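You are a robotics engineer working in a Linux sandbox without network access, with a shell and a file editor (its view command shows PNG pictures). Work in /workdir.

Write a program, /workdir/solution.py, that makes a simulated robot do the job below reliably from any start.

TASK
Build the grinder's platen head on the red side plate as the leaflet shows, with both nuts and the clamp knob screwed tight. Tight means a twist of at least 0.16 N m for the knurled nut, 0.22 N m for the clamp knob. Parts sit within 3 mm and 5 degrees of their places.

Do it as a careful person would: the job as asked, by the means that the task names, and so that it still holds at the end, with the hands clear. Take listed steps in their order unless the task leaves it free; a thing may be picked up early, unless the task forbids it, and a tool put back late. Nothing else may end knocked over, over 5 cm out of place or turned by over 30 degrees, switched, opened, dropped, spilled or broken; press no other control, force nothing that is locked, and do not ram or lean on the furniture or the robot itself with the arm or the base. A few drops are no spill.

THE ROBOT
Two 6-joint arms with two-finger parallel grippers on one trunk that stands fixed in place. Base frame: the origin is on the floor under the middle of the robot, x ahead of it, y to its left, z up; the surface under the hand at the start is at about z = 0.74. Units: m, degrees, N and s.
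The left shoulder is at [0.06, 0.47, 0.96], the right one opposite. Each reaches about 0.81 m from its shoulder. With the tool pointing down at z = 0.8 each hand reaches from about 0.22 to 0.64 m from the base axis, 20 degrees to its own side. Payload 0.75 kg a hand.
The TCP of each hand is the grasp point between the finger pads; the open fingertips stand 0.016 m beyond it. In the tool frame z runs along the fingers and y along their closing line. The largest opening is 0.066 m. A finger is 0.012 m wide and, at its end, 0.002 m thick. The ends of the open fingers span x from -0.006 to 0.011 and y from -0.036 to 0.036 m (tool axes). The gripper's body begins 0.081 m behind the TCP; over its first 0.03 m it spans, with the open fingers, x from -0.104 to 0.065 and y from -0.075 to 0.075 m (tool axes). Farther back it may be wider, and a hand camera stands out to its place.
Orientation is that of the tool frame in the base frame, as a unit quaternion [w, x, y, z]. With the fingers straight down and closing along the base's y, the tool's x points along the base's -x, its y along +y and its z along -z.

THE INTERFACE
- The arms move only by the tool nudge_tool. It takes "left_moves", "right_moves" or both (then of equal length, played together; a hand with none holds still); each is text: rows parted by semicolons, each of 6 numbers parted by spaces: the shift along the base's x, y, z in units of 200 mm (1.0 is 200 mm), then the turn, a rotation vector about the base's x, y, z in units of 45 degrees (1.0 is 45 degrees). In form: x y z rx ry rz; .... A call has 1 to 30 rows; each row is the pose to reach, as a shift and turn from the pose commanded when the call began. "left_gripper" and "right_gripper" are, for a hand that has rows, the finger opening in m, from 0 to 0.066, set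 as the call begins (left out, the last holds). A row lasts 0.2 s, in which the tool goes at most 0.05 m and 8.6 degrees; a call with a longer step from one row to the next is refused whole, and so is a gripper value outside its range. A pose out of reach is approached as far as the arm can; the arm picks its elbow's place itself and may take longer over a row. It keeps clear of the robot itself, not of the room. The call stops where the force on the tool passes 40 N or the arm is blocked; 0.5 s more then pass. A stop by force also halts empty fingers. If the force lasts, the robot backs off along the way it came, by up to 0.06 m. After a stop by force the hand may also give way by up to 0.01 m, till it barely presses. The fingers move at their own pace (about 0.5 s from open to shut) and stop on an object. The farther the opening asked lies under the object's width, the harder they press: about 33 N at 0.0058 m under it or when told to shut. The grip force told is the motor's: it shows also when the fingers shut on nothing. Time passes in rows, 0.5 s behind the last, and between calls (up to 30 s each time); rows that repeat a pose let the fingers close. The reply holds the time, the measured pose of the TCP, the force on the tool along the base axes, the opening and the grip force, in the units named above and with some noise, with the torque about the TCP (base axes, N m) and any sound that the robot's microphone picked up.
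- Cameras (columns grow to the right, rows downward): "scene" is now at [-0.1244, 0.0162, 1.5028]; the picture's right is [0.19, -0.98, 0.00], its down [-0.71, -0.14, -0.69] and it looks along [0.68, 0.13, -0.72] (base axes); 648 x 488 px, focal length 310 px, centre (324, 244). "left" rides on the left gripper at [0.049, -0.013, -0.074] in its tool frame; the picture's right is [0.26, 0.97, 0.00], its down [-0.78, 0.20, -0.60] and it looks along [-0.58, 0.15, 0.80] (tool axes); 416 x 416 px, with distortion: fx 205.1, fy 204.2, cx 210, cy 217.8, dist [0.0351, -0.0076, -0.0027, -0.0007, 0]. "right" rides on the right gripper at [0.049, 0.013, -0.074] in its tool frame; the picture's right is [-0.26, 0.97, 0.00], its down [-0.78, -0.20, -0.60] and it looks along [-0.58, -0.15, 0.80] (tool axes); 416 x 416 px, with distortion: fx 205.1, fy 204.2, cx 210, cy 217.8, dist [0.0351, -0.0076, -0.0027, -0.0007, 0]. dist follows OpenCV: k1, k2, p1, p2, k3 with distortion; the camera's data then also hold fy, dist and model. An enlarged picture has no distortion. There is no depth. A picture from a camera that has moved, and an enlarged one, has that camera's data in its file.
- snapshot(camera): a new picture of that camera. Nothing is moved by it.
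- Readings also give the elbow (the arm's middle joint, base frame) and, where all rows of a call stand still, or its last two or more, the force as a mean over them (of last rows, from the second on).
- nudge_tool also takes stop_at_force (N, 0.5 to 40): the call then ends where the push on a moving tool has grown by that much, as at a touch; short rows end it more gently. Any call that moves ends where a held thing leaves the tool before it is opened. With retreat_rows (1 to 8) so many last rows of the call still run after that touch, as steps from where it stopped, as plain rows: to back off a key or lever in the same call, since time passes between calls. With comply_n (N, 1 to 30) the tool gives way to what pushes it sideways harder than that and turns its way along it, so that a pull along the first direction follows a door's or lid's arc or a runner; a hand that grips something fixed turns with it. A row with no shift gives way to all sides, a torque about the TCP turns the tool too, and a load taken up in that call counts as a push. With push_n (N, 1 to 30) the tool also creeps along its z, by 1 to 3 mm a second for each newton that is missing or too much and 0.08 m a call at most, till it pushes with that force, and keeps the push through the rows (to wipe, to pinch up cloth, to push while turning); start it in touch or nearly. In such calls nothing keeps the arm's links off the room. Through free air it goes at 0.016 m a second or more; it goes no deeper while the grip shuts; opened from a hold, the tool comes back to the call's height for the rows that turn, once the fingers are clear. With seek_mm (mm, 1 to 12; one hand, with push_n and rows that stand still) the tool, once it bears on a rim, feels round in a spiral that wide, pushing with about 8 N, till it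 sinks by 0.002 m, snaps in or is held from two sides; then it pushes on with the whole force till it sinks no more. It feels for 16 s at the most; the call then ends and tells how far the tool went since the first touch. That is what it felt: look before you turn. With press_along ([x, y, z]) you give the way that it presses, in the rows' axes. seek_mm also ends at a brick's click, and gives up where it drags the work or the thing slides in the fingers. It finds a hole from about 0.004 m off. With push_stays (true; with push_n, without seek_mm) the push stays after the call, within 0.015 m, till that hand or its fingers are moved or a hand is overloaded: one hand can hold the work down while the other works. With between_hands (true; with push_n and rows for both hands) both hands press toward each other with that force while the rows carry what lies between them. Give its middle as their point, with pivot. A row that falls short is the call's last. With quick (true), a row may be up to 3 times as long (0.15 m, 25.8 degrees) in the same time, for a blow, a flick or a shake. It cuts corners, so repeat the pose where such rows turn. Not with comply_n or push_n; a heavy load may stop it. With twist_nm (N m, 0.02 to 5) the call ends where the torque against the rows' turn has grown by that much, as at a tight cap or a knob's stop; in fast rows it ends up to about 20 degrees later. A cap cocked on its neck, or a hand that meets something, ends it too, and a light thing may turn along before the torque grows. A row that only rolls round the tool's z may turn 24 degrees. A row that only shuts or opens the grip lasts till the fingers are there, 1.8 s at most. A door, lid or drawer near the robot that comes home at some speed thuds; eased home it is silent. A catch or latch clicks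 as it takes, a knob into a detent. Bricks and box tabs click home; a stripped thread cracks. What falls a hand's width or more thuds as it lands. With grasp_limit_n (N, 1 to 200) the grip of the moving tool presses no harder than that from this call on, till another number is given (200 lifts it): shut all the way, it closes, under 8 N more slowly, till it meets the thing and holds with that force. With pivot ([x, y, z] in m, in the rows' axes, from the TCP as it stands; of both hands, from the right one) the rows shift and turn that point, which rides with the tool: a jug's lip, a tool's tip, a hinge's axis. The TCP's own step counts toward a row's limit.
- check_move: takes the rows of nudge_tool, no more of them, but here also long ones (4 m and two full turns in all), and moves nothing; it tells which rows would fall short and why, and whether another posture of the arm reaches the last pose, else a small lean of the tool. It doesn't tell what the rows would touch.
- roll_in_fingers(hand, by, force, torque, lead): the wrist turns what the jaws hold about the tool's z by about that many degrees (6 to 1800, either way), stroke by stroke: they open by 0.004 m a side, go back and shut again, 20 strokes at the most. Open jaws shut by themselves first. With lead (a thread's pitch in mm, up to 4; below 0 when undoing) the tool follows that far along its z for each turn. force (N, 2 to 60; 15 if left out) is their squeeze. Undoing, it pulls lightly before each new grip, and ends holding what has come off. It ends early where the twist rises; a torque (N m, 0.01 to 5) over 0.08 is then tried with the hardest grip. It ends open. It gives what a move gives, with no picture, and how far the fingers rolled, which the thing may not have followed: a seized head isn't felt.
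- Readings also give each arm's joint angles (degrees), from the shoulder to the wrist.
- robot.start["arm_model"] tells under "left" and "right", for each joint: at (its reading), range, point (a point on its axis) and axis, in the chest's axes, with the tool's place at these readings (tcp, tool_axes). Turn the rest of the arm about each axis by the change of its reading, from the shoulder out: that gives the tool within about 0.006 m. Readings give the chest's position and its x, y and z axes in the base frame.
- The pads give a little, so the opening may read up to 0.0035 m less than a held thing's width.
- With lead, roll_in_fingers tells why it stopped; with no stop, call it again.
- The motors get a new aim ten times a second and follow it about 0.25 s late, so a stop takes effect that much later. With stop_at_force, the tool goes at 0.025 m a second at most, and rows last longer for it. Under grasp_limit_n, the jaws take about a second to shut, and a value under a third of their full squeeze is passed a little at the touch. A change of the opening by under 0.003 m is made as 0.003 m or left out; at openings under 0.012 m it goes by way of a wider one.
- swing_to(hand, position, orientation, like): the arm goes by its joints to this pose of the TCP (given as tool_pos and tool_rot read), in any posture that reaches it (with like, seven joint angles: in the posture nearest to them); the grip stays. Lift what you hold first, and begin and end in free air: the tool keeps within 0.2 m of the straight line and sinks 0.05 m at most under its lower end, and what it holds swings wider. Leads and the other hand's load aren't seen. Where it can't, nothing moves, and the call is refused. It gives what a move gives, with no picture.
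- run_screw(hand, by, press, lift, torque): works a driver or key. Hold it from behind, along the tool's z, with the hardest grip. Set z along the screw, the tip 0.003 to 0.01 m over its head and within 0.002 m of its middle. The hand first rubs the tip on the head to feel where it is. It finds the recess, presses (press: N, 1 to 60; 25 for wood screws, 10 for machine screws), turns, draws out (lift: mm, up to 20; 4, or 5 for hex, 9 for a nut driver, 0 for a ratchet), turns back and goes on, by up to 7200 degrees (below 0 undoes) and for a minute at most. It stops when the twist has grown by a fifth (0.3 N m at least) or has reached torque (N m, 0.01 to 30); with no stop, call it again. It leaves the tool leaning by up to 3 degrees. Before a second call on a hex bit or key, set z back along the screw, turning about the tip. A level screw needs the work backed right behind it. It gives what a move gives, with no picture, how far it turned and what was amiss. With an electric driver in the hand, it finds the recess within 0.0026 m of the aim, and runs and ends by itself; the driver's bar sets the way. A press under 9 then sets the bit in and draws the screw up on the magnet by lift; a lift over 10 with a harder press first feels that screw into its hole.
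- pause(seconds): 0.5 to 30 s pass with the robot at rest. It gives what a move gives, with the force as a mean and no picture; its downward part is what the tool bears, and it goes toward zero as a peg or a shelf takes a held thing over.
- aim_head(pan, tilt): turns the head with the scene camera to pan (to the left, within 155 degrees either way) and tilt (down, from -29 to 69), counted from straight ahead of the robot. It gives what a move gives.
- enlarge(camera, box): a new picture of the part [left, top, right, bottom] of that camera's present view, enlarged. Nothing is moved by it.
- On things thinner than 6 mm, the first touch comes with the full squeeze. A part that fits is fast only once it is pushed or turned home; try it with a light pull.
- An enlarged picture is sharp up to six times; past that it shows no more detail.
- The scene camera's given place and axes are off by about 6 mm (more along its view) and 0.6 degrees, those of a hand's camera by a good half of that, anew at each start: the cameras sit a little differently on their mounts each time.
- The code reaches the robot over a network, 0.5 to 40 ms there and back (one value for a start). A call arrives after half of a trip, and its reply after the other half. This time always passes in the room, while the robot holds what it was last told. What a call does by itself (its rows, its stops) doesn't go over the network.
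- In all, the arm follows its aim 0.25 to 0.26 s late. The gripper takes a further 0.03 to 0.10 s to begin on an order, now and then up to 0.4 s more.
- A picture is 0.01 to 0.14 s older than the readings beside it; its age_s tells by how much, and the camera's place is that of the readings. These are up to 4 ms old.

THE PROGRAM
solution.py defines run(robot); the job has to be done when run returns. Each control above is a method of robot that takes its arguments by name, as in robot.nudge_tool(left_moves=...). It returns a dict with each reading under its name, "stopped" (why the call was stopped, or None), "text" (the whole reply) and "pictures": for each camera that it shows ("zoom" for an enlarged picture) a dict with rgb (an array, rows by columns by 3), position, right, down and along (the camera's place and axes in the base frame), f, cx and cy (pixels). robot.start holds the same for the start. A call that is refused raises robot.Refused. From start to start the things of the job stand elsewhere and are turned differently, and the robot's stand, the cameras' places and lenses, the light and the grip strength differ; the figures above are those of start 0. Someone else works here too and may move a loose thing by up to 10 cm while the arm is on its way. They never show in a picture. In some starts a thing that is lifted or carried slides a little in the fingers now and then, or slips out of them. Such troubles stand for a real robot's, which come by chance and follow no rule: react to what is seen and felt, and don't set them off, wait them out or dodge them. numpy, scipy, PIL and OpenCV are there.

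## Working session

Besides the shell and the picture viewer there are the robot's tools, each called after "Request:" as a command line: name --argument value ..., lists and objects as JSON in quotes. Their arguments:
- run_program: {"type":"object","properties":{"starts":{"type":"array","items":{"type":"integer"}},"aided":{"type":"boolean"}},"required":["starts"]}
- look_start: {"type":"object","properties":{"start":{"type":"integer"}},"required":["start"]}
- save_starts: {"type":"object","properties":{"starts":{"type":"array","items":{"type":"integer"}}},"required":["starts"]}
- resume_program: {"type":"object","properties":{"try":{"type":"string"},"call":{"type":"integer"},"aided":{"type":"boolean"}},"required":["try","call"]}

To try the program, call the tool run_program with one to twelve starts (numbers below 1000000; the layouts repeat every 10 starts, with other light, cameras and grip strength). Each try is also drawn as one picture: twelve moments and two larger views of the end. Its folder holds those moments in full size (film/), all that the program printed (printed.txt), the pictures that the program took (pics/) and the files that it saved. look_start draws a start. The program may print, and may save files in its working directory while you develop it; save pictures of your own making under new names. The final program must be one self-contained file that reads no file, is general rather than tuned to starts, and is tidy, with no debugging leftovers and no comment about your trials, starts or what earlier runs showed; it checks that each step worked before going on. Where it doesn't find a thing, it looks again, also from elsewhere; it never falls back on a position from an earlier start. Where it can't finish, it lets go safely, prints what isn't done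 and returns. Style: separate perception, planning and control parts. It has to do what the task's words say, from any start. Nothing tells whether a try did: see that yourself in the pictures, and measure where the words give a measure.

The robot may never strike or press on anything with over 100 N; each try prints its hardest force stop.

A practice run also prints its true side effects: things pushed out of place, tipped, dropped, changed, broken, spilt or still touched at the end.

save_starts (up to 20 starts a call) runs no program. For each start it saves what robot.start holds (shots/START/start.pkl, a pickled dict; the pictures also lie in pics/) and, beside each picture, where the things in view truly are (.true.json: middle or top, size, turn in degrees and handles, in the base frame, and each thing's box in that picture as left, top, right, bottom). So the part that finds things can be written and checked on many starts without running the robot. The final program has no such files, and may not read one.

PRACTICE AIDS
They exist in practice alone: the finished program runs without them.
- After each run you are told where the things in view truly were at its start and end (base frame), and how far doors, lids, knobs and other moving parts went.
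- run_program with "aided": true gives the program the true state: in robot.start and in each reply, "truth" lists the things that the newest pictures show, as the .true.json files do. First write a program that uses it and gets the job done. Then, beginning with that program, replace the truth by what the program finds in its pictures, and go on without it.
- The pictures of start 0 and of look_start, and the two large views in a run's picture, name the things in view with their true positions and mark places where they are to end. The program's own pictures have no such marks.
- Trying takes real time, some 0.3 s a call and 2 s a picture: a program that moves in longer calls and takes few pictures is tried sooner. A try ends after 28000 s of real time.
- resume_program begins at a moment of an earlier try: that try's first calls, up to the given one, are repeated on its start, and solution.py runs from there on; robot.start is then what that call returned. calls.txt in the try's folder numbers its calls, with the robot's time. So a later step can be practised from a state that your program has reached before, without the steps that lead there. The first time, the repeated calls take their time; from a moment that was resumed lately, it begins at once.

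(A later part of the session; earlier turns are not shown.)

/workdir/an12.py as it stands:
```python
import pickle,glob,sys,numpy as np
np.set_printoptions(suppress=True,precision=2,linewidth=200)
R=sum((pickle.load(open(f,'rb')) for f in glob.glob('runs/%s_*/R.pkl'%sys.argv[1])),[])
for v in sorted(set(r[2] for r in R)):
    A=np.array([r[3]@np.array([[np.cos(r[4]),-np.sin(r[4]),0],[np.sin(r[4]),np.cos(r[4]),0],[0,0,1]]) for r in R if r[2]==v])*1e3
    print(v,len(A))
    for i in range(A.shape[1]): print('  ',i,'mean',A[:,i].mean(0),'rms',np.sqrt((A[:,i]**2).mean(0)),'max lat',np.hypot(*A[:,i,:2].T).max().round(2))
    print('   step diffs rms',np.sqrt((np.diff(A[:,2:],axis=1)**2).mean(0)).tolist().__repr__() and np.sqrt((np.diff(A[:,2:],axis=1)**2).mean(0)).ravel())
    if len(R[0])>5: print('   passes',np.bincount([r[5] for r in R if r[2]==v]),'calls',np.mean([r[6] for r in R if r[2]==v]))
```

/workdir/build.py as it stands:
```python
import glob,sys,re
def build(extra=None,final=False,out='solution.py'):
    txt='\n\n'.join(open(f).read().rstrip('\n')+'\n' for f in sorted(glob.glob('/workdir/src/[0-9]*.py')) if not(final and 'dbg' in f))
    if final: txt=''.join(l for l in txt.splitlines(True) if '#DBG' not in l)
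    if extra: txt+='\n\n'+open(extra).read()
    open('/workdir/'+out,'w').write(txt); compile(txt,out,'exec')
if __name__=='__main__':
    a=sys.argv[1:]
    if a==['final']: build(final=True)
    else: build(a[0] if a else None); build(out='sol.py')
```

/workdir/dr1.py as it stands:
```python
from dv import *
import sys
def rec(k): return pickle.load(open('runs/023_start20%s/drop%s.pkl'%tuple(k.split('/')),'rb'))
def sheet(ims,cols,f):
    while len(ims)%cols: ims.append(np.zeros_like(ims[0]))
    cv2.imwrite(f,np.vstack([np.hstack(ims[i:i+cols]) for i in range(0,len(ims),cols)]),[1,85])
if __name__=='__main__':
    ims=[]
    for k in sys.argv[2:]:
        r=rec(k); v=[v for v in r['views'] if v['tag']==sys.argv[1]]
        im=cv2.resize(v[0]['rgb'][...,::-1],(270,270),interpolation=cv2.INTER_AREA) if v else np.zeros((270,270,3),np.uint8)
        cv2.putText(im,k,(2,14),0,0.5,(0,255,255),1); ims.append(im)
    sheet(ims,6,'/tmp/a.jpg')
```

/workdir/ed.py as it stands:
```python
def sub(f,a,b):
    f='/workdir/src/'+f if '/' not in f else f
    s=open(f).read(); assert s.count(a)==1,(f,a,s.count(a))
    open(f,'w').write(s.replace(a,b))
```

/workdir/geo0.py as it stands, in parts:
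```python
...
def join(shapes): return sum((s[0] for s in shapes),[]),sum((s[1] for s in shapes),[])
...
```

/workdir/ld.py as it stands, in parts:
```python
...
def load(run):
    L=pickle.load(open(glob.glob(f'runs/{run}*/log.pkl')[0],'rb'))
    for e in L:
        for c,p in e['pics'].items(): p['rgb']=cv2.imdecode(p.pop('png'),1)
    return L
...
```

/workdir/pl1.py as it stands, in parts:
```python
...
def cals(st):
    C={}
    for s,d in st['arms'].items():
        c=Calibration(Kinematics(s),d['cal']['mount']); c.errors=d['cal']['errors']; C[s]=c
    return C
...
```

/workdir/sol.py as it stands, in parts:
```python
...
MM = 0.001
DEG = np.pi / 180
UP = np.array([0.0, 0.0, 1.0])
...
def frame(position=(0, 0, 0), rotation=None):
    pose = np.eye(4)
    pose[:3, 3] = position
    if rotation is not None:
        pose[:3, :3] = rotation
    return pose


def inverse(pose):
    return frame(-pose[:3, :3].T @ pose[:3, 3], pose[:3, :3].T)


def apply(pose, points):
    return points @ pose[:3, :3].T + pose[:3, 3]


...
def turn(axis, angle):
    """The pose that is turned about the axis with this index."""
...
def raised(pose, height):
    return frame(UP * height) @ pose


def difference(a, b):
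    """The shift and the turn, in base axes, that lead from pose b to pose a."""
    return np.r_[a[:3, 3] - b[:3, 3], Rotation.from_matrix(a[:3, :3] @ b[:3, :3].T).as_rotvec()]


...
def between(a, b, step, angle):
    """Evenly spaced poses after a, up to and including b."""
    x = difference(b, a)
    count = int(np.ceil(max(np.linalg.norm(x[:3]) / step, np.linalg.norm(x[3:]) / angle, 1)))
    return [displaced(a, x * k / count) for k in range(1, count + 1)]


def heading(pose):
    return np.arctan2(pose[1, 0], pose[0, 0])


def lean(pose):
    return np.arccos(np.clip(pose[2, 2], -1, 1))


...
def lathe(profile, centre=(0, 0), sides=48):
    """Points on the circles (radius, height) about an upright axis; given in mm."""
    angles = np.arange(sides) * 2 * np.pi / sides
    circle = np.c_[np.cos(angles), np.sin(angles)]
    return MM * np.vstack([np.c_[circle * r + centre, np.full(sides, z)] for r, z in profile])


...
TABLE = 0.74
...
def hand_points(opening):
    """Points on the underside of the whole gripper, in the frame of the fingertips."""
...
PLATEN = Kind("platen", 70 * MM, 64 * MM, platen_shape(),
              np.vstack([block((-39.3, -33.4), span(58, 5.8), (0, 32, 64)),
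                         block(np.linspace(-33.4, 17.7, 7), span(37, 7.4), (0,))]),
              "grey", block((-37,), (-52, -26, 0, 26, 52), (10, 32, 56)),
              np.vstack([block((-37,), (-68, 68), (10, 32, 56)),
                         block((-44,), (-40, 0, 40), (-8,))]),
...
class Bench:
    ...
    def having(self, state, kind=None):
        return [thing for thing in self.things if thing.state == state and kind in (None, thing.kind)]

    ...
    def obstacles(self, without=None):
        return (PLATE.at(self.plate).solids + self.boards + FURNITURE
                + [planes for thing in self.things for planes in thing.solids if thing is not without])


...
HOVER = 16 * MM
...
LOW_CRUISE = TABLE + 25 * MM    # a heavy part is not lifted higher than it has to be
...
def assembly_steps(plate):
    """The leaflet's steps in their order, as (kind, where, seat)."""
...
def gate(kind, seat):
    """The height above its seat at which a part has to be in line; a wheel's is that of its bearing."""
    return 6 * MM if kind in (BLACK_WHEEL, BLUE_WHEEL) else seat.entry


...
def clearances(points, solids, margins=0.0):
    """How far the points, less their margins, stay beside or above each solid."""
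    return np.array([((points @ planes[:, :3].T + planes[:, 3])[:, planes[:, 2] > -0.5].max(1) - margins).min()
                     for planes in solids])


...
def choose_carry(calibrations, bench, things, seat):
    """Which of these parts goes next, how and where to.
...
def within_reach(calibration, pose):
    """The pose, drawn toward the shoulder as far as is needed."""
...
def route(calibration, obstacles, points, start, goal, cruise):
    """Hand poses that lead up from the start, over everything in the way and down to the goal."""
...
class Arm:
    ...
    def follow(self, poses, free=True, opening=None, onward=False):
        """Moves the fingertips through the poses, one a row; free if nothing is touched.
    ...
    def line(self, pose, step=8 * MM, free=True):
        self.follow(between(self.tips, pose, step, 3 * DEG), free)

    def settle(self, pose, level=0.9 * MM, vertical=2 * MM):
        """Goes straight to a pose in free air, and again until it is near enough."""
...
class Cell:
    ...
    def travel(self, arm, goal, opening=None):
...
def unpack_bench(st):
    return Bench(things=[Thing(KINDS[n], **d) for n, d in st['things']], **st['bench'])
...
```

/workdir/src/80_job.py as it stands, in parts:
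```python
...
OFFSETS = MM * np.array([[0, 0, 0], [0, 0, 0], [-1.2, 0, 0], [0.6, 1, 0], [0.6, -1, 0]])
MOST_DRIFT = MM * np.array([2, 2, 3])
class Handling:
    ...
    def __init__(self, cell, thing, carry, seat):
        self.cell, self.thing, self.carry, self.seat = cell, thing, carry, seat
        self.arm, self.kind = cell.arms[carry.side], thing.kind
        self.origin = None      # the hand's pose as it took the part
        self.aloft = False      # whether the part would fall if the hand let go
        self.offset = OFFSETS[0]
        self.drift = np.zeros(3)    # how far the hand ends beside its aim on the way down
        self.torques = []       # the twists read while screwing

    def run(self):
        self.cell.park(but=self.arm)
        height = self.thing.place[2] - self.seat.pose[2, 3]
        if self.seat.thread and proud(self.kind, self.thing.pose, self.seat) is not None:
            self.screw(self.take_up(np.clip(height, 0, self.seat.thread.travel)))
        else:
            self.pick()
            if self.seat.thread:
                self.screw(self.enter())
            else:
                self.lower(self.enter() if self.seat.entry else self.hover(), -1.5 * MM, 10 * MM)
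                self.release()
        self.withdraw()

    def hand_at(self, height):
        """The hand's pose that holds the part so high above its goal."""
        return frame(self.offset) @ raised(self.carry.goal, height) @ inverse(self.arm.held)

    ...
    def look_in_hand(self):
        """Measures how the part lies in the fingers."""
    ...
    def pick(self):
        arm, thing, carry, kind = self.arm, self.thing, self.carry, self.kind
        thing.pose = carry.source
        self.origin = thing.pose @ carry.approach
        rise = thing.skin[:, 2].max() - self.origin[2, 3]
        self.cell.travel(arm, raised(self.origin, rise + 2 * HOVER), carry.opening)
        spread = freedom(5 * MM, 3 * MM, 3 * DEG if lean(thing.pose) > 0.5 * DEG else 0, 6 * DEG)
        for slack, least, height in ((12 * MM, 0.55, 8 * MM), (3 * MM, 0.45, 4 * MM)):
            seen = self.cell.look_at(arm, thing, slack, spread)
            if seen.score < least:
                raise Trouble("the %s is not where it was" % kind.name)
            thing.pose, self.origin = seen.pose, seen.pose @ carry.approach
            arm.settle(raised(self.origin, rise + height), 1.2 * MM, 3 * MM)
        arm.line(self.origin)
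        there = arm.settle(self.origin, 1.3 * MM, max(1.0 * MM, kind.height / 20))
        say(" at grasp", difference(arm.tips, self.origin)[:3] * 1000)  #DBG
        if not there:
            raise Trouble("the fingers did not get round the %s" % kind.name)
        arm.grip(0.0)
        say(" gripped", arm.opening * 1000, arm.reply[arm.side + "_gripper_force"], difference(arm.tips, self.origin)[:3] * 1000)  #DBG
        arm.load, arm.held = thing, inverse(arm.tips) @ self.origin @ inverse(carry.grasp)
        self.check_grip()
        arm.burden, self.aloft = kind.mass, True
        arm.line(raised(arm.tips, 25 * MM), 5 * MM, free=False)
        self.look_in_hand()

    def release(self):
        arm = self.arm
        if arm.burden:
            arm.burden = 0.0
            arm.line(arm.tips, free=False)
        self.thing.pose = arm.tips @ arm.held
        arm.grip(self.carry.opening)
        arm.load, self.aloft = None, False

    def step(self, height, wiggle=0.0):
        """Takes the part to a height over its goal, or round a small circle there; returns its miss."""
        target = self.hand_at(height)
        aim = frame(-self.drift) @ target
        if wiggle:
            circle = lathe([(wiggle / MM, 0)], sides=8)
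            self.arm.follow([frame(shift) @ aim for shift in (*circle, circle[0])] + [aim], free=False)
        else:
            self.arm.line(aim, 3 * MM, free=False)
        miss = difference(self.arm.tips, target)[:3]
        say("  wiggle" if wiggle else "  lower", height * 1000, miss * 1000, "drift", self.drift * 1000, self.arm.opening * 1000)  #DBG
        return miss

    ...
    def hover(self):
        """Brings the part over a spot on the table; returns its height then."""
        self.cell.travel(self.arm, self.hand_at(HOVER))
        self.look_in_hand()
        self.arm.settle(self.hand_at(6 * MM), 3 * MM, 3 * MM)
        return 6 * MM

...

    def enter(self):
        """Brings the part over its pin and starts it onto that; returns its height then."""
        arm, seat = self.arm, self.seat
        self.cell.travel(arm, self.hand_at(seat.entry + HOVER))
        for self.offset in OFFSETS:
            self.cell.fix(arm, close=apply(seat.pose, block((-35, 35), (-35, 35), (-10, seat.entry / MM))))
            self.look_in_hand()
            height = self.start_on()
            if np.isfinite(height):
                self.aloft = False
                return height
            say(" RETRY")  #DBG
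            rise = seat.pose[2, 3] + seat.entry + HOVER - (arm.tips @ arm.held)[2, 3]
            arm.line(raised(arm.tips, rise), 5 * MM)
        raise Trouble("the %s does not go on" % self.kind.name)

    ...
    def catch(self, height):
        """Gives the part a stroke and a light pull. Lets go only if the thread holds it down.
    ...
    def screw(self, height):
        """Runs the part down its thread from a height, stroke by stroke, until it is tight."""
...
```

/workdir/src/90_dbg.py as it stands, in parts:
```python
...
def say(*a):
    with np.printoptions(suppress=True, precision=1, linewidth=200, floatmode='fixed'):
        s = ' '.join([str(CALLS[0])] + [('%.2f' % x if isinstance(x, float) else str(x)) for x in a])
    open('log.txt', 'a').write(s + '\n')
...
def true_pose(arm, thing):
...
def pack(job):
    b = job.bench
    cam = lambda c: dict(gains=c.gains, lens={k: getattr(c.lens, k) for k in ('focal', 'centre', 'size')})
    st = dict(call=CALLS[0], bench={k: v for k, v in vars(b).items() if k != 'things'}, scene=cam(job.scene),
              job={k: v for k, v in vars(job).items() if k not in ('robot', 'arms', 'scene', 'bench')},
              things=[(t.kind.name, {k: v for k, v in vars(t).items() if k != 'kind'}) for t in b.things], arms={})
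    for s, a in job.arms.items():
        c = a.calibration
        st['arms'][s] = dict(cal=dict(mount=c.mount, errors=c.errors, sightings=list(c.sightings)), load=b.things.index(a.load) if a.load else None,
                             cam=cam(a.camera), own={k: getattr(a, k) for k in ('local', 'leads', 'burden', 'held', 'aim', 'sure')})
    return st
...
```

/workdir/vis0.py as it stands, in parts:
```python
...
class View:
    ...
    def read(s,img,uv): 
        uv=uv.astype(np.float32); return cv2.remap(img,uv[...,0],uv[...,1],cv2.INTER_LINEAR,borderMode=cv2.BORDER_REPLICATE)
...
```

Request:
run_program --starts '[301,306]' --aided true

```text
start 301: the program ran to its end; ended at 1157 s after 773 calls; force stops 0; side effects: none; picture: runs/027_start301/film.png
truly, at the start (base frame, m): short spacer middle [0.37, 0.104, 0.763], turned -67.0 degrees; sealed bearing middle [0.32, 0.218, 0.762], turned -67.0 degrees; distance sleeve middle [0.518, -0.158, 0.775], turned -110.0 degrees; rubber tyred wheel middle [0.498, -0.313, 0.764], turned -117.0 degrees; sealed bearing middle [0.377, 0.243, 0.762], turned -67.0 degrees; thrust washer middle [0.434, 0.267, 0.759], turned -67.0 degrees; short spacer middle [0.427, 0.129, 0.763], turned -67.0 degrees; sealed bearing middle [0.345, 0.161, 0.762], turned -67.0 degrees; distance sleeve middle [0.497, -0.216, 0.775], turned -110.0 degrees; blue idler wheel middle [0.606, -0.333, 0.764], turned -127.0 degrees; sealed bearing middle [0.402, 0.186, 0.762], turned -67.0 degrees; thrust washer middle [0.459, 0.21, 0.759], turned -67.0 degrees; flat platen middle [0.657, -0.168, 0.772], turned -86.0 degrees; knurled nut middle [0.46, -0.136, 0.764], turned -110.0 degrees; knurled nut middle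 [0.439, -0.195, 0.764], turned -110.0 degrees; clamp knob middle [0.484, 0.154, 0.795], turned -67.0 degrees
truly, at the end (base frame, m): short spacer middle [0.37, 0.104, 0.763], turned -67.0 degrees; sealed bearing middle [0.32, 0.218, 0.762], turned -67.0 degrees; distance sleeve middle [0.518, -0.158, 0.775], turned -110.0 degrees; rubber tyred wheel middle [0.498, -0.313, 0.764], turned -117.0 degrees; sealed bearing middle [0.377, 0.243, 0.762], turned -67.0 degrees; thrust washer middle [0.434, 0.267, 0.759], turned -67.0 degrees; short spacer middle [0.427, 0.129, 0.763], turned -67.0 degrees; sealed bearing middle [0.345, 0.161, 0.762], turned -67.0 degrees; distance sleeve middle [0.497, -0.216, 0.775], turned -110.0 degrees; blue idler wheel middle [0.606, -0.333, 0.764], turned -127.0 degrees; sealed bearing middle [0.402, 0.186, 0.762], turned -67.0 degrees; thrust washer middle [0.459, 0.21, 0.759], turned -67.0 degrees; flat platen middle [0.657, -0.168, 0.772], turned -86.0 degrees; knurled nut middle [0.46, -0.136, 0.764], turned -110.0 degrees; knurled nut middle [0.439, -0.195, 0.764], turned -110.0 degrees; clamp knob middle [0.484, 0.154, 0.795], turned -67.0 degrees

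start 306: the program ran to its end; ended at 900 s after 595 calls; force stops 0; side effects: none; picture: runs/027_start306/film.png
truly, at the start (base frame, m): short spacer middle [0.459, 0.346, 0.763], turned -118.0 degrees; sealed bearing middle [0.516, 0.456, 0.762], turned -118.0 degrees; distance sleeve middle [0.47, -0.067, 0.775], turned -105.0 degrees; rubber tyred wheel middle [0.518, -0.302, 0.764], turned -92.0 degrees; sealed bearing middle [0.571, 0.427, 0.762], turned -118.0 degrees; thrust washer middle [0.626, 0.398, 0.759], turned -118.0 degrees; short spacer middle [0.514, 0.317, 0.763], turned -118.0 degrees; sealed bearing middle [0.488, 0.401, 0.762], turned -118.0 degrees; distance sleeve middle [0.454, -0.127, 0.775], turned -105.0 degrees; blue idler wheel middle [0.626, -0.263, 0.764], turned -109.0 degrees; sealed bearing middle [0.543, 0.372, 0.762], turned -118.0 degrees; thrust washer middle [0.598, 0.343, 0.759], turned -118.0 degrees; flat platen middle [0.613, -0.08, 0.772], turned -87.0 degrees; knurled nut middle [0.41, -0.051, 0.764], turned -105.0 degrees; knurled nut middle [0.394, -0.111, 0.764], turned -105.0 degrees; clamp knob middle [0.569, 0.288, 0.795], turned -118.0 degrees
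truly, at the end (base frame, m): short spacer middle [0.459, 0.346, 0.763], turned -118.0 degrees; sealed bearing middle [0.516, 0.456, 0.762], turned -118.0 degrees; distance sleeve middle [0.47, -0.067, 0.775], turned -105.0 degrees; rubber tyred wheel middle [0.518, -0.302, 0.764], turned -92.0 degrees; sealed bearing middle [0.571, 0.427, 0.762], turned -118.0 degrees; thrust washer middle [0.626, 0.398, 0.759], turned -118.0 degrees; short spacer middle [0.514, 0.317, 0.763], turned -118.0 degrees; sealed bearing middle [0.488, 0.401, 0.762], turned -118.0 degrees; distance sleeve middle [0.454, -0.127, 0.775], turned -105.0 degrees; blue idler wheel middle [0.626, -0.263, 0.764], turned -109.0 degrees; sealed bearing middle [0.543, 0.372, 0.762], turned -118.0 degrees; thrust washer middle [0.598, 0.343, 0.759], turned -118.0 degrees; flat platen middle [0.613, -0.08, 0.772], turned -87.0 degrees; knurled nut middle [0.41, -0.051, 0.764], turned -105.0 degrees; knurled nut middle [0.394, -0.111, 0.764], turned -105.0 degrees; clamp knob middle [0.569, 0.288, 0.795], turned -118.0 degrees
```

```bash
cd /workdir; python3 an12.py 027
```

```text
a 32
   0 mean [-0.    0.34 -0.75] rms [0.92 0.58 1.61] max lat 2.48
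   1 mean [-0.    0.34 -0.75] rms [0.92 0.58 1.61] max lat 2.48
   2 mean [ 0.12  0.15 -0.29] rms [0.4  0.32 1.07] max lat 1.26
   3 mean [ 0.07  0.15 -0.58] rms [0.62 0.36 1.42] max lat 1.45
   4 mean [ 0.17  0.21 -0.44] rms [0.8  0.41 1.38] max lat 1.82
   5 mean [-0.   0.2 -0.4] rms [0.84 0.4  1.41] max lat 2.21
   step diffs rms [0.48 0.19 1.1  0.5  0.17 1.04 0.64 0.16 1.13]
   passes [0 6 8 6 4 3 1 4] calls 16.8125
b 32
   0 mean [ 0.1   0.14 -0.58] rms [0.7  0.52 1.46] max lat 1.67
   1 mean [ 0.1   0.14 -0.58] rms [0.7  0.52 1.46] max lat 1.67
   2 mean [-0.01  0.07 -0.34] rms [0.42 0.31 1.04] max lat 1.86
   3 mean [ 0.07  0.1  -0.14] rms [0.58 0.3  1.31] max lat 2.34
   4 mean [-0.09  0.1  -0.5 ] rms [0.63 0.31 1.42] max lat 1.45
   5 mean [-0.02  0.17 -0.04] rms [0.53 0.36 1.24] max lat 1.1
   step diffs rms [0.39 0.17 1.19 0.68 0.16 1.39 0.48 0.15 1.24]
   passes [ 0 13  9  8  1  0  0  1] calls 11.0
c 32
   0 mean [ 0.04  0.2  -0.44] rms [0.84 0.96 1.47] max lat 2.53
   1 mean [ 0.04  0.2  -0.44] rms [0.84 0.96 1.47] max lat 2.53
   2 mean [ 0.04  0.03 -0.29] rms [0.35 0.27 1.09] max lat 0.79
   3 mean [ 0.13  0.14 -0.04] rms [0.55 0.31 1.08] max lat 1.34
   4 mean [ 0.03  0.18 -0.18] rms [0.64 0.37 1.29] max lat 1.5
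   5 mean [ 0.    0.24 -0.06] rms [0.55 0.39 1.06] max lat 1.37
   step diffs rms [0.43 0.29 0.95 0.45 0.17 1.1  0.54 0.18 1.27]
   passes [0 8 7 7 6 2 2] calls 8.5625
```

```bash
cd /workdir; cat > /tmp/e1.py <<'EOF'
from ed import sub
s=open('src/80_job.py').read()
a=s.index('    def step(self'); b=s.index('    def enter(self')
s=s[:a]+'''    def aim_at(self, height):
        """The pose to aim at so that the part ends so high above its goal, given the hand's drift."""
        self.height = height
        return frame(-self.drift) @ self.hand_at(height)

    def step(self, poses):
        """Goes on through the poses; returns by how much the part then misses its aim."""
        self.arm.follow(poses, free=False, onward=True)
        miss = difference(self.arm.tips, self.hand_at(self.height))[:3]
        say("  wiggle" if len(poses) == 10 else "  lower", self.height * 1000, miss * 1000, "drift", self.drift * 1000, self.arm.opening * 1000)  #DBG
        return miss

    def sink(self, height):
        return self.step(between(self.aim_at(self.height), self.aim_at(height), 3.2 * MM, DEG))

    def wiggle(self, radius):
        circle, middle = lathe([(radius / MM, 0)], sides=8), self.aim_at(self.height)
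        return self.step([frame(shift) @ middle for shift in (*circle, circle[0])] + [middle])

    def lower(self, end, stride):
        """Lowers the part to a height over its goal, wiggling it where it binds; returns where it got to."""
        for height in np.linspace(self.height, end, int(np.ceil((self.height - end) / stride)) + 1)[1:]:
            miss = self.sink(height)
            for radius in (1.5 * MM, 3 * MM):
                if self.seat.entry and miss[2] > 3 * MM + max(-height, 0):
                    miss = self.wiggle(radius)
            if miss[2] > 6 * MM or np.linalg.norm(miss[:2]) > 4 * MM:
                break
        return (self.arm.tips @ self.arm.held)[2, 3] - self.carry.goal[2, 3]

    def line_up(self, level):
        """Comes down through free air to just above a level, and anew until the part ends in line."""
        for attempt in range(8):
            self.arm.line(self.aim_at(level + HOVER))
            miss = self.sink(level + 1.5 * MM)
            if np.linalg.norm(miss[:2]) < (0.55 + 0.08 * attempt) * MM and abs(miss[2]) < 2.5 * MM:
                break
            self.drift = np.clip(self.drift + 0.3 * miss, -MOST_DRIFT, MOST_DRIFT)
        say(" at entry", miss * 1000)  #DBG
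        true_pose(self.arm, self.thing)  #DBG

    def hover(self):
        """Brings the part over a spot on the table."""
        self.cell.travel(self.arm, self.hand_at(HOVER))
        self.look_in_hand()
        self.arm.settle(self.aim_at(6 * MM), 3 * MM, 3 * MM)

    def start_on(self):
        """Tries once to start the part onto its pin; returns its height then, or infinity if it is not on."""
        seat, level = self.seat, gate(self.kind, self.seat)
        self.arm.settle(self.aim_at(seat.entry + HOVER), 1.5 * MM, 3 * MM)
        if self.lower(level + HOVER, 13 * MM) > level + HOVER + 6 * MM:
            return np.inf
        self.line_up(level)
        if seat.thread:
            self.sink(seat.thread.travel - 3.5 * MM)
            return self.catch(seat.thread.travel)
        height, held = self.lower(level - 6.5 * MM, 4.1 * MM), self.arm.held
        if height > level - 3.7 * MM:
            return np.inf
        self.look_in_hand()
        if lean(self.thing.pose) > 8 * DEG:
            return np.inf
        self.arm.held = held
        return height

'''+s[b:]
open('src/80_job.py','w').write(s)
sub('80_job.py','''            self.pick()
            if self.seat.thread:
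                self.screw(self.enter())
            else:
                self.lower(self.enter() if self.seat.entry else self.hover(), -1.5 * MM, 10 * MM)
                self.release()
''','''            self.pick()
            height = self.enter() if self.seat.entry else self.hover()
            if self.seat.thread:
                self.screw(height)
            else:
                self.lower(-1.5 * MM, 10 * MM)
                self.release()
''')
sub('80_job.py','''        self.offset = OFFSETS[0]
''','''        self.offset = OFFSETS[0]
        self.height = 0.0       # how high above its goal the part is aimed
''')
sub('80_job.py','''        """Brings the part over a spot on the table."""''','''        """Brings the part over a spot on the table; returns its height then."""''')
sub('80_job.py','''        self.arm.settle(self.aim_at(6 * MM), 3 * MM, 3 * MM)
''','''        self.arm.settle(self.aim_at(6 * MM), 3 * MM, 3 * MM)
        return self.height
''')
sub('90_dbg.py',"('local', 'leads', 'burden', 'held', 'aim', 'sure')","('local', 'leads', 'burden', 'held', 'aim', 'sure', 'course')")
EOF
python3 /tmp/e1.py; python3 build.py; python3 lint.py | cut -c1-200; cat pl1.py
```

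```text
unused globals ['restore']
unused methods [] unused attrs []
foreign attrs ['BORDER_REPLICATE', 'CC_STAT_AREA', 'GaussianBlur', 'INTER_LINEAR', 'LINE_AA', 'SCATTER', 'SPREAD', 'T', '_replace', 'abs', 'add', 'aim_head', 'all', 'angle', 'any', 'append', 'approach
long lines [(2112, 126), (2113, 143), (2119, 155), (2133, 131), (2138, 241), (2157, 148), (2158, 142), (2170, 136)]
# offline: the whole sequence through the planner
from dr1 import *
import time,multiprocessing as mp
def cals(st):
    C={}
    for s,d in st['arms'].items():
        c=Calibration(Kinematics(s),d['cal']['mount']); c.errors=d['cal']['errors']; C[s]=c
    return C
def fresh(L):
    f=sorted(glob.glob('runs/023_start20%d/drop*.pkl'%L))[0]; st=pickle.load(open(f,'rb'))['state']; st['bench'].pop('pegs',None)
    b=unpack_bench(st)
    for t in b.things:
        t.state='loose'
        if t.kind is not PLATEN and t.place[2]>.77: print('odd',L,t.kind.name,t.place)
    return b,cals(st)
def seq(L):
    b,C=fresh(L); b.boards=[]; b.add_boards(); out=[]
    for kind,where,seat in assembly_steps(b.plate):
        for _ in range(3):
            t0=time.time()
            try: thing,carry,goal=choose_carry(C,b,b.having('loose',kind),seat)
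            except Trouble as e: out.append('%s FAIL'%kind.name); thing=b.having('loose',kind)[0]; thing.pose=seat.pose; thing.state='fitted'; break
            out.append('%s:%s%s c%d t%d%s %.0fs'%(kind.name[:7],carry.side[0],'' if goal is seat else '>st',carry.cost,180-lean(carry.grasp)/DEG,' k%d'%(carry.stroke/DEG) if carry.stroke else '',time.time()-t0))
            thing.pose=carry.goal
            if goal is seat: thing.state='fitted'; break
    return '%d: '%L+' | '.join(out)
if __name__=='__main__':
    for s in mp.Pool(2).imap(seq,[int(a) for a in sys.argv[1:]] or range(10)): print(s,flush=True)
```

```bash
cd /workdir; cat > pl3.py <<'EOF'
# platen routes from the 024 checkpoints
from pl1 import *
def one(f):
    st=pickle.load(open(f,'rb')); b=unpack_bench(st); C=cals(st); seat=[s for k,w,s in assembly_steps(b.plate) if k is PLATEN][0]; out=[]
    for _ in range(3):
        thing,carry,goal=choose_carry(C,b,b.having('loose',PLATEN),seat); held=inverse(carry.grasp)
        start=raised(carry.source@carry.approach,25*MM); end=raised(carry.goal,goal.entry+HOVER)@carry.grasp
        pts=np.vstack([hand_points(.006),apply(held,PLATEN.skin)]); W=route(C[carry.side],b.obstacles(thing),pts,start,end,LOW_CRUISE)
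        out.append('%s c%d from %s to %s\n      low %s\n      lean %s'%(carry.side,carry.cost,(carry.source[:2,3]*1e3).round(),(carry.goal[:2,3]*1e3).round(),[int((apply(p@held,PLATEN.skin)[:,2].min()-TABLE)*1e3) for p in [start]+W],[int(lean(p@held)/DEG) for p in [start]+W]))
        thing.pose=carry.goal
        if goal is seat: break
    return f[14:17]+' '+'\n    '.join(out)
for s in mp.Pool(2).imap(one,sorted(glob.glob('runs/024_*/ck*_platen.pkl'))): print(s,flush=True)
EOF
OMP_NUM_THREADS=1 python3 pl3.py
```

```text
300 right c14 from [ 663. -173.] to [504.   3.]
      low [24, 38, 52, 66, 80, 94, 109, 123, 137, 151, 165, 165, 165, 165, 165, 165, 165, 165, 165, 165, 165, 165, 150, 136, 121, 107, 92]
      lean [7, 7, 7, 7, 7, 7, 7, 7, 7, 7, 7, 6, 6, 5, 4, 3, 3, 2, 1, 0, 0, 0, 0, 0, 0, 0, 0]
302 right c17 from [ 629. -198.] to [503.  -1.]
      low [24, 39, 53, 68, 82, 97, 111, 126, 141, 155, 155, 155, 155, 155, 155, 155, 155, 155, 155, 155, 155, 142, 130, 117, 105, 92]
      lean [0, 0, 0, 0, 0, 0, 0, 0, 0, 0, 0, 0, 0, 0, 0, 0, 0, 0, 0, 0, 0, 0, 0, 0, 0, 0]
303 right c5 from [ 625. -136.] to [310.   0.]
      low [24, 39, 53, 68, 82, 97, 111, 126, 141, 155, 155, 155, 155, 155, 155, 155, 155, 155, 155, 155, 155, 155, 155, 155, 141, 127, 113, 99, 85, 71, 57, 43, 29, 16]
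      lean [7, 7, 7, 7, 7, 7, 7, 7, 7, 7, 7, 6, 5, 5, 4, 3, 3, 2, 2, 1, 1, 0, 0, 0, 0, 0, 0, 0, 0, 0, 0, 0, 0, 0]
    left c0 from [310.   0.] to [496.  93.]
      low [25, 39, 53, 67, 81, 95, 109, 123, 137, 151, 165, 165, 165, 165, 165, 165, 165, 165, 165, 165, 165, 150, 136, 121, 107, 92]
      lean [0, 0, 0, 0, 0, 0, 0, 0, 0, 0, 0, 0, 0, 0, 0, 0, 0, 0, 0, 0, 0, 0, 0, 0, 0, 0]
304 right c20 from [ 691. -154.] to [320.  30.]
      low [26, 40, 55, 70, 84, 99, 113, 128, 143, 157, 157, 157, 156, 156, 155, 155, 155, 155, 155, 155, 155, 155, 155, 155, 155, 155, 141, 127, 113, 99, 85, 71, 57, 43, 29, 16]
      lean [21, 21, 21, 21, 21, 21, 21, 21, 21, 21, 21, 19, 17, 16, 14, 13, 11, 10, 8, 7, 5, 4, 2, 1, 0, 0, 0, 0, 0, 0, 0, 0, 0, 0, 0, 0]
    left c0 from [320.  30.] to [503.  99.]
      low [25, 38, 52, 66, 80, 93, 107, 121, 135, 135, 135, 135, 135, 135, 135, 135, 135, 135, 120, 106, 92]
      lean [0, 0, 0, 0, 0, 0, 0, 0, 0, 0, 0, 0, 0, 0, 0, 0, 0, 0, 0, 0, 0]
306 right c10 from [623. -81.] to [320.  40.]
      low [25, 40, 54, 69, 83, 98, 113, 127, 142, 156, 156, 156, 155, 155, 155, 155, 155, 155, 155, 155, 155, 156, 156, 142, 128, 114, 100, 86, 72, 58, 44, 30, 16]
      lean [13, 13, 13, 13, 13, 13, 13, 13, 13, 13, 14, 12, 11, 10, 8, 7, 6, 4, 3, 2, 1, 0, 0, 0, 0, 0, 0, 0, 0, 0, 0, 0, 0]
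    left c0 from [320.  40.] to [503.  99.]
      low [25, 38, 52, 66, 80, 93, 107, 121, 135, 135, 135, 135, 135, 135, 135, 135, 135, 135, 120, 106, 92]
      lean [0, 0, 0, 0, 0, 0, 0, 0, 0, 0, 0, 0, 0, 0, 0, 0, 0, 0, 0, 0, 0]
307 right c20 from [640. -83.] to [320.  20.]
      low [26, 40, 55, 70, 84, 99, 113, 128, 143, 157, 157, 157, 156, 155, 155, 155, 155, 155, 155, 155, 155, 155, 155, 155, 141, 127, 113, 99, 85, 71, 57, 43, 29, 16]
      lean [21, 21, 21, 21, 21, 21, 21, 21, 21, 21, 21, 19, 17, 15, 13, 11, 10, 8, 6, 5, 3, 1, 0, 0, 0, 0, 0, 0, 0, 0, 0, 0, 0, 0]
    left c0 from [320.  20.] to [496.  96.]
      low [25, 39, 53, 67, 81, 95, 109, 123, 137, 151, 165, 165, 165, 165, 165, 165, 165, 165, 165, 165, 150, 136, 121, 107, 92]
      lean [0, 0, 0, 0, 0, 0, 0, 0, 0, 0, 0, 0, 0, 0, 0, 0, 0, 0, 0, 0, 0, 0, 0, 0, 0]
308 right c7 from [647. -76.] to [330.  30.]
      low [24, 39, 54, 68, 83, 97, 112, 126, 141, 156, 156, 155, 155, 155, 155, 155, 155, 155, 155, 155, 155, 155, 156, 156, 142, 128, 114, 100, 86, 72, 58, 44, 30, 16]
      lean [7, 7, 7, 7, 7, 7, 7, 7, 7, 7, 6, 6, 5, 4, 4, 3, 3, 2, 1, 1, 0, 0, 0, 0, 0, 0, 0, 0, 0, 0, 0, 0, 0, 0]
    left c0 from [330.  30.] to [513. 104.]
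      low [25, 38, 51, 65, 78, 91, 105, 118, 131, 145, 145, 145, 145, 145, 145, 145, 145, 145, 145, 131, 118, 105, 92]
      lean [0, 0, 0, 0, 0, 0, 0, 0, 0, 0, 0, 0, 0, 0, 0, 0, 0, 0, 0, 0, 0, 0, 0]
309 right c21 from [ 654. -101.] to [320.   0.]
      low [26, 40, 54, 68, 82, 96, 110, 124, 138, 152, 166, 166, 166, 166, 165, 165, 165, 165, 165, 165, 165, 165, 165, 165, 165, 150, 135, 120, 105, 90, 75, 60, 45, 30, 16]
      lean [21, 21, 21, 21, 21, 21, 21, 21, 21, 21, 21, 21, 19, 17, 15, 13, 11, 9, 8, 6, 4, 3, 1, 0, 0, 0, 0, 0, 0, 0, 0, 0, 0, 0, 0]
    left c0 from [320.   0.] to [505.  97.]
      low [25, 39, 53, 67, 81, 95, 109, 123, 137, 151, 165, 165, 165, 165, 165, 165, 165, 165, 165, 165, 165, 150, 136, 121, 107, 92]
      lean [0, 0, 0, 0, 0, 0, 0, 0, 0, 0, 0, 0, 0, 0, 0, 0, 0, 0, 0, 0, 0, 0, 0, 0, 0, 0]
```

```bash
cd /workdir; cat > /tmp/e1.py <<'EOF'
from ed import sub
sub('80_job.py','''        arm.line(raised(arm.tips, 25 * MM), 5 * MM, free=False)
        self.look_in_hand()
''','''        arm.line(raised(arm.tips, 25 * MM), 5 * MM, free=False)
        self.look_in_hand()
        if arm.burden and thing.leaning:
            self.level_off()

    def level_off(self):
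        """Draws a heavy part that was tipped to be reached nearer, so that it is carried level."""
        arm, thing = self.arm, self.thing
        level = frame(thing.place + 15 * MM * UP) @ turn(2, heading(thing.pose))
        pose = within_reach(arm.calibration, level @ inverse(arm.held))
        if clearances(apply(pose @ arm.held, self.kind.skin), self.cell.bench.obstacles(thing)).min() > 10 * MM:
            self.cell.travel(arm, pose)
''')
sub('/workdir/pl3.py','''        pts=np.vstack([hand_points(.006),apply(held,PLATEN.skin)]); W=route''','''        pts=np.vstack([hand_points(.006),apply(held,PLATEN.skin)]); P=start@held
        if lean(P)>4*DEG:
            pose=within_reach(C[carry.side],frame(P[:3,3]+15*MM*UP)@turn(2,heading(P))@inverse(held)); W=route(C[carry.side],b.obstacles(thing),pts,start,pose,LOW_CRUISE)
            print('lvl',f[14:17],(pose[:3,3]-start[:3,3])*1e3,clearances(apply(pose@held,PLATEN.skin),b.obstacles(thing)).min()*1e3,[int((apply(p@held,PLATEN.skin)[:,2].min()-TABLE)*1e3) for p in [start]+W],[int(lean(p@held)/DEG) for p in [start]+W]); start=pose
        W=route''')
EOF
python3 /tmp/e1.py; python3 build.py; OMP_NUM_THREADS=1 python3 pl3.py | grep lvl; OMP_NUM_THREADS=1 python3 dr2.py close | tail -8
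```

```text
lvl 303 [-1.95 -4.87 19.74] 35.49722610976691 [24, 25, 25, 31, 37, 44, 44, 44] [7, 7, 7, 4, 2, 0, 0, 0]
lvl 306 [-20.1  -20.63  25.04] 50.06712621108866 [25, 25, 25, 31, 37, 43, 50, 50, 50] [13, 13, 14, 10, 6, 3, 0, 0, 0]
lvl 308 [ 1.5  -3.31 19.74] 44.68288209983429 [24, 25, 25, 31, 37, 44, 44, 44] [7, 7, 6, 4, 2, 0, 0, 0]
lvl 300 [-5.8  -6.15 19.74] 44.39962212030824 [24, 25, 25, 31, 37, 44, 44, 44] [7, 7, 6, 4, 2, 0, 0, 0]
lvl 304 [-27.02 -25.2   30.82] 55.48324605200372 [26, 27, 27, 31, 36, 42, 48, 55, 55, 55] [21, 21, 21, 16, 12, 8, 4, 0, 0, 0]
lvl 307 [-26.93 -30.56  30.82] 46.49361756660409 [26, 27, 27, 31, 36, 42, 48, 55, 55, 55] [21, 21, 21, 16, 12, 8, 4, 0, 0, 0]
lvl 309 [-21.77 -27.06  30.82] 55.485400035614305 [26, 27, 27, 32, 39, 46, 55, 55, 55] [21, 21, 21, 15, 10, 5, 0, 0, 0]
4/08 clamp knob t 82 [('0.58', [-16, 11, 17], 72), ('0.52', [-1, -2, 7], 86)]
5/07 nut t 149 [('0.55', [-9, -7, 7], 56), ('0.53', [-4, -1, 3], 82)]
5/13 platen t 90 [('0.28', [34, 2, 11], 0), ('0.28', [61, 12, 11], 0)]
7/03 nut t 0 [('0.84', [-5, -5, 8], 0), ('0.84', [-5, -5, 8], 0)]
9/09 washer t 0 [('0.56', [7, -1, -22], 25), ('0.56', [4, 2, -16], 50)]
47 of 56 time 3.087718767779214 
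lowest [(0.72, '0/13', 'beari'), (0.73, '0/06', 'sleev'), (0.74, '1/08', 'clamp'), (0.74, '3/15', 'black'), (0.75, '3/02', 'sleev'), (0.75, '6/13', 'beari'), (0.75, '9/03', 'sleev'), (0.76, '0/08', 'black')] 
false [(0.68, '7/03', 'nut'), (0.68, '1/13', 'plate'), (0.66, '7/03', 'nut'), (0.66, '1/13', 'plate'), (0.64, '1/13', 'plate'), (0.61, '3/13', 'plate')]
```

```bash
cd /workdir && cp -r src src_028 && wc -l src/*.py && ls
```

```text
   133 src/10_geometry.py
   266 src/20_shapes.py
   124 src/30_arm_model.py
   479 src/40_perception.py
   281 src/50_planning.py
   163 src/60_control.py
   241 src/70_cell.py
   400 src/80_job.py
    98 src/90_dbg.py
  2185 total
an1.py
an10.py
an11.py
an12.py
an13.py
an2.py
an3.py
an4.py
an5.py
an6.py
an7.py
an8.py
an9.py
ba1.py
ba2.py
build.py
col0.py
col1.py
col2.py
det0.py
det1.py
det2.py
dr0.py
dr1.py
dr2.py
ds.py
dv.py
ed.py
fing0.py
geo0.py
kin0.py
kn0.py
kn1.py
ld.py
lib0.py
lint.py
mont.py
nut0.py
pics
pl1.py
pl2.py
pl3.py
plat0.py
poses0.pkl
rs.py
runs
shots
sol.py
solution.py
src
src_021
src_023
src_024
src_028
start0
t1.py
t2.py
t3.py
t4.py
t5.py
vis0.py
x1.py
x2.py
x3.py
x4.py
x5.py
x6.py
x7.py
x8.py
```

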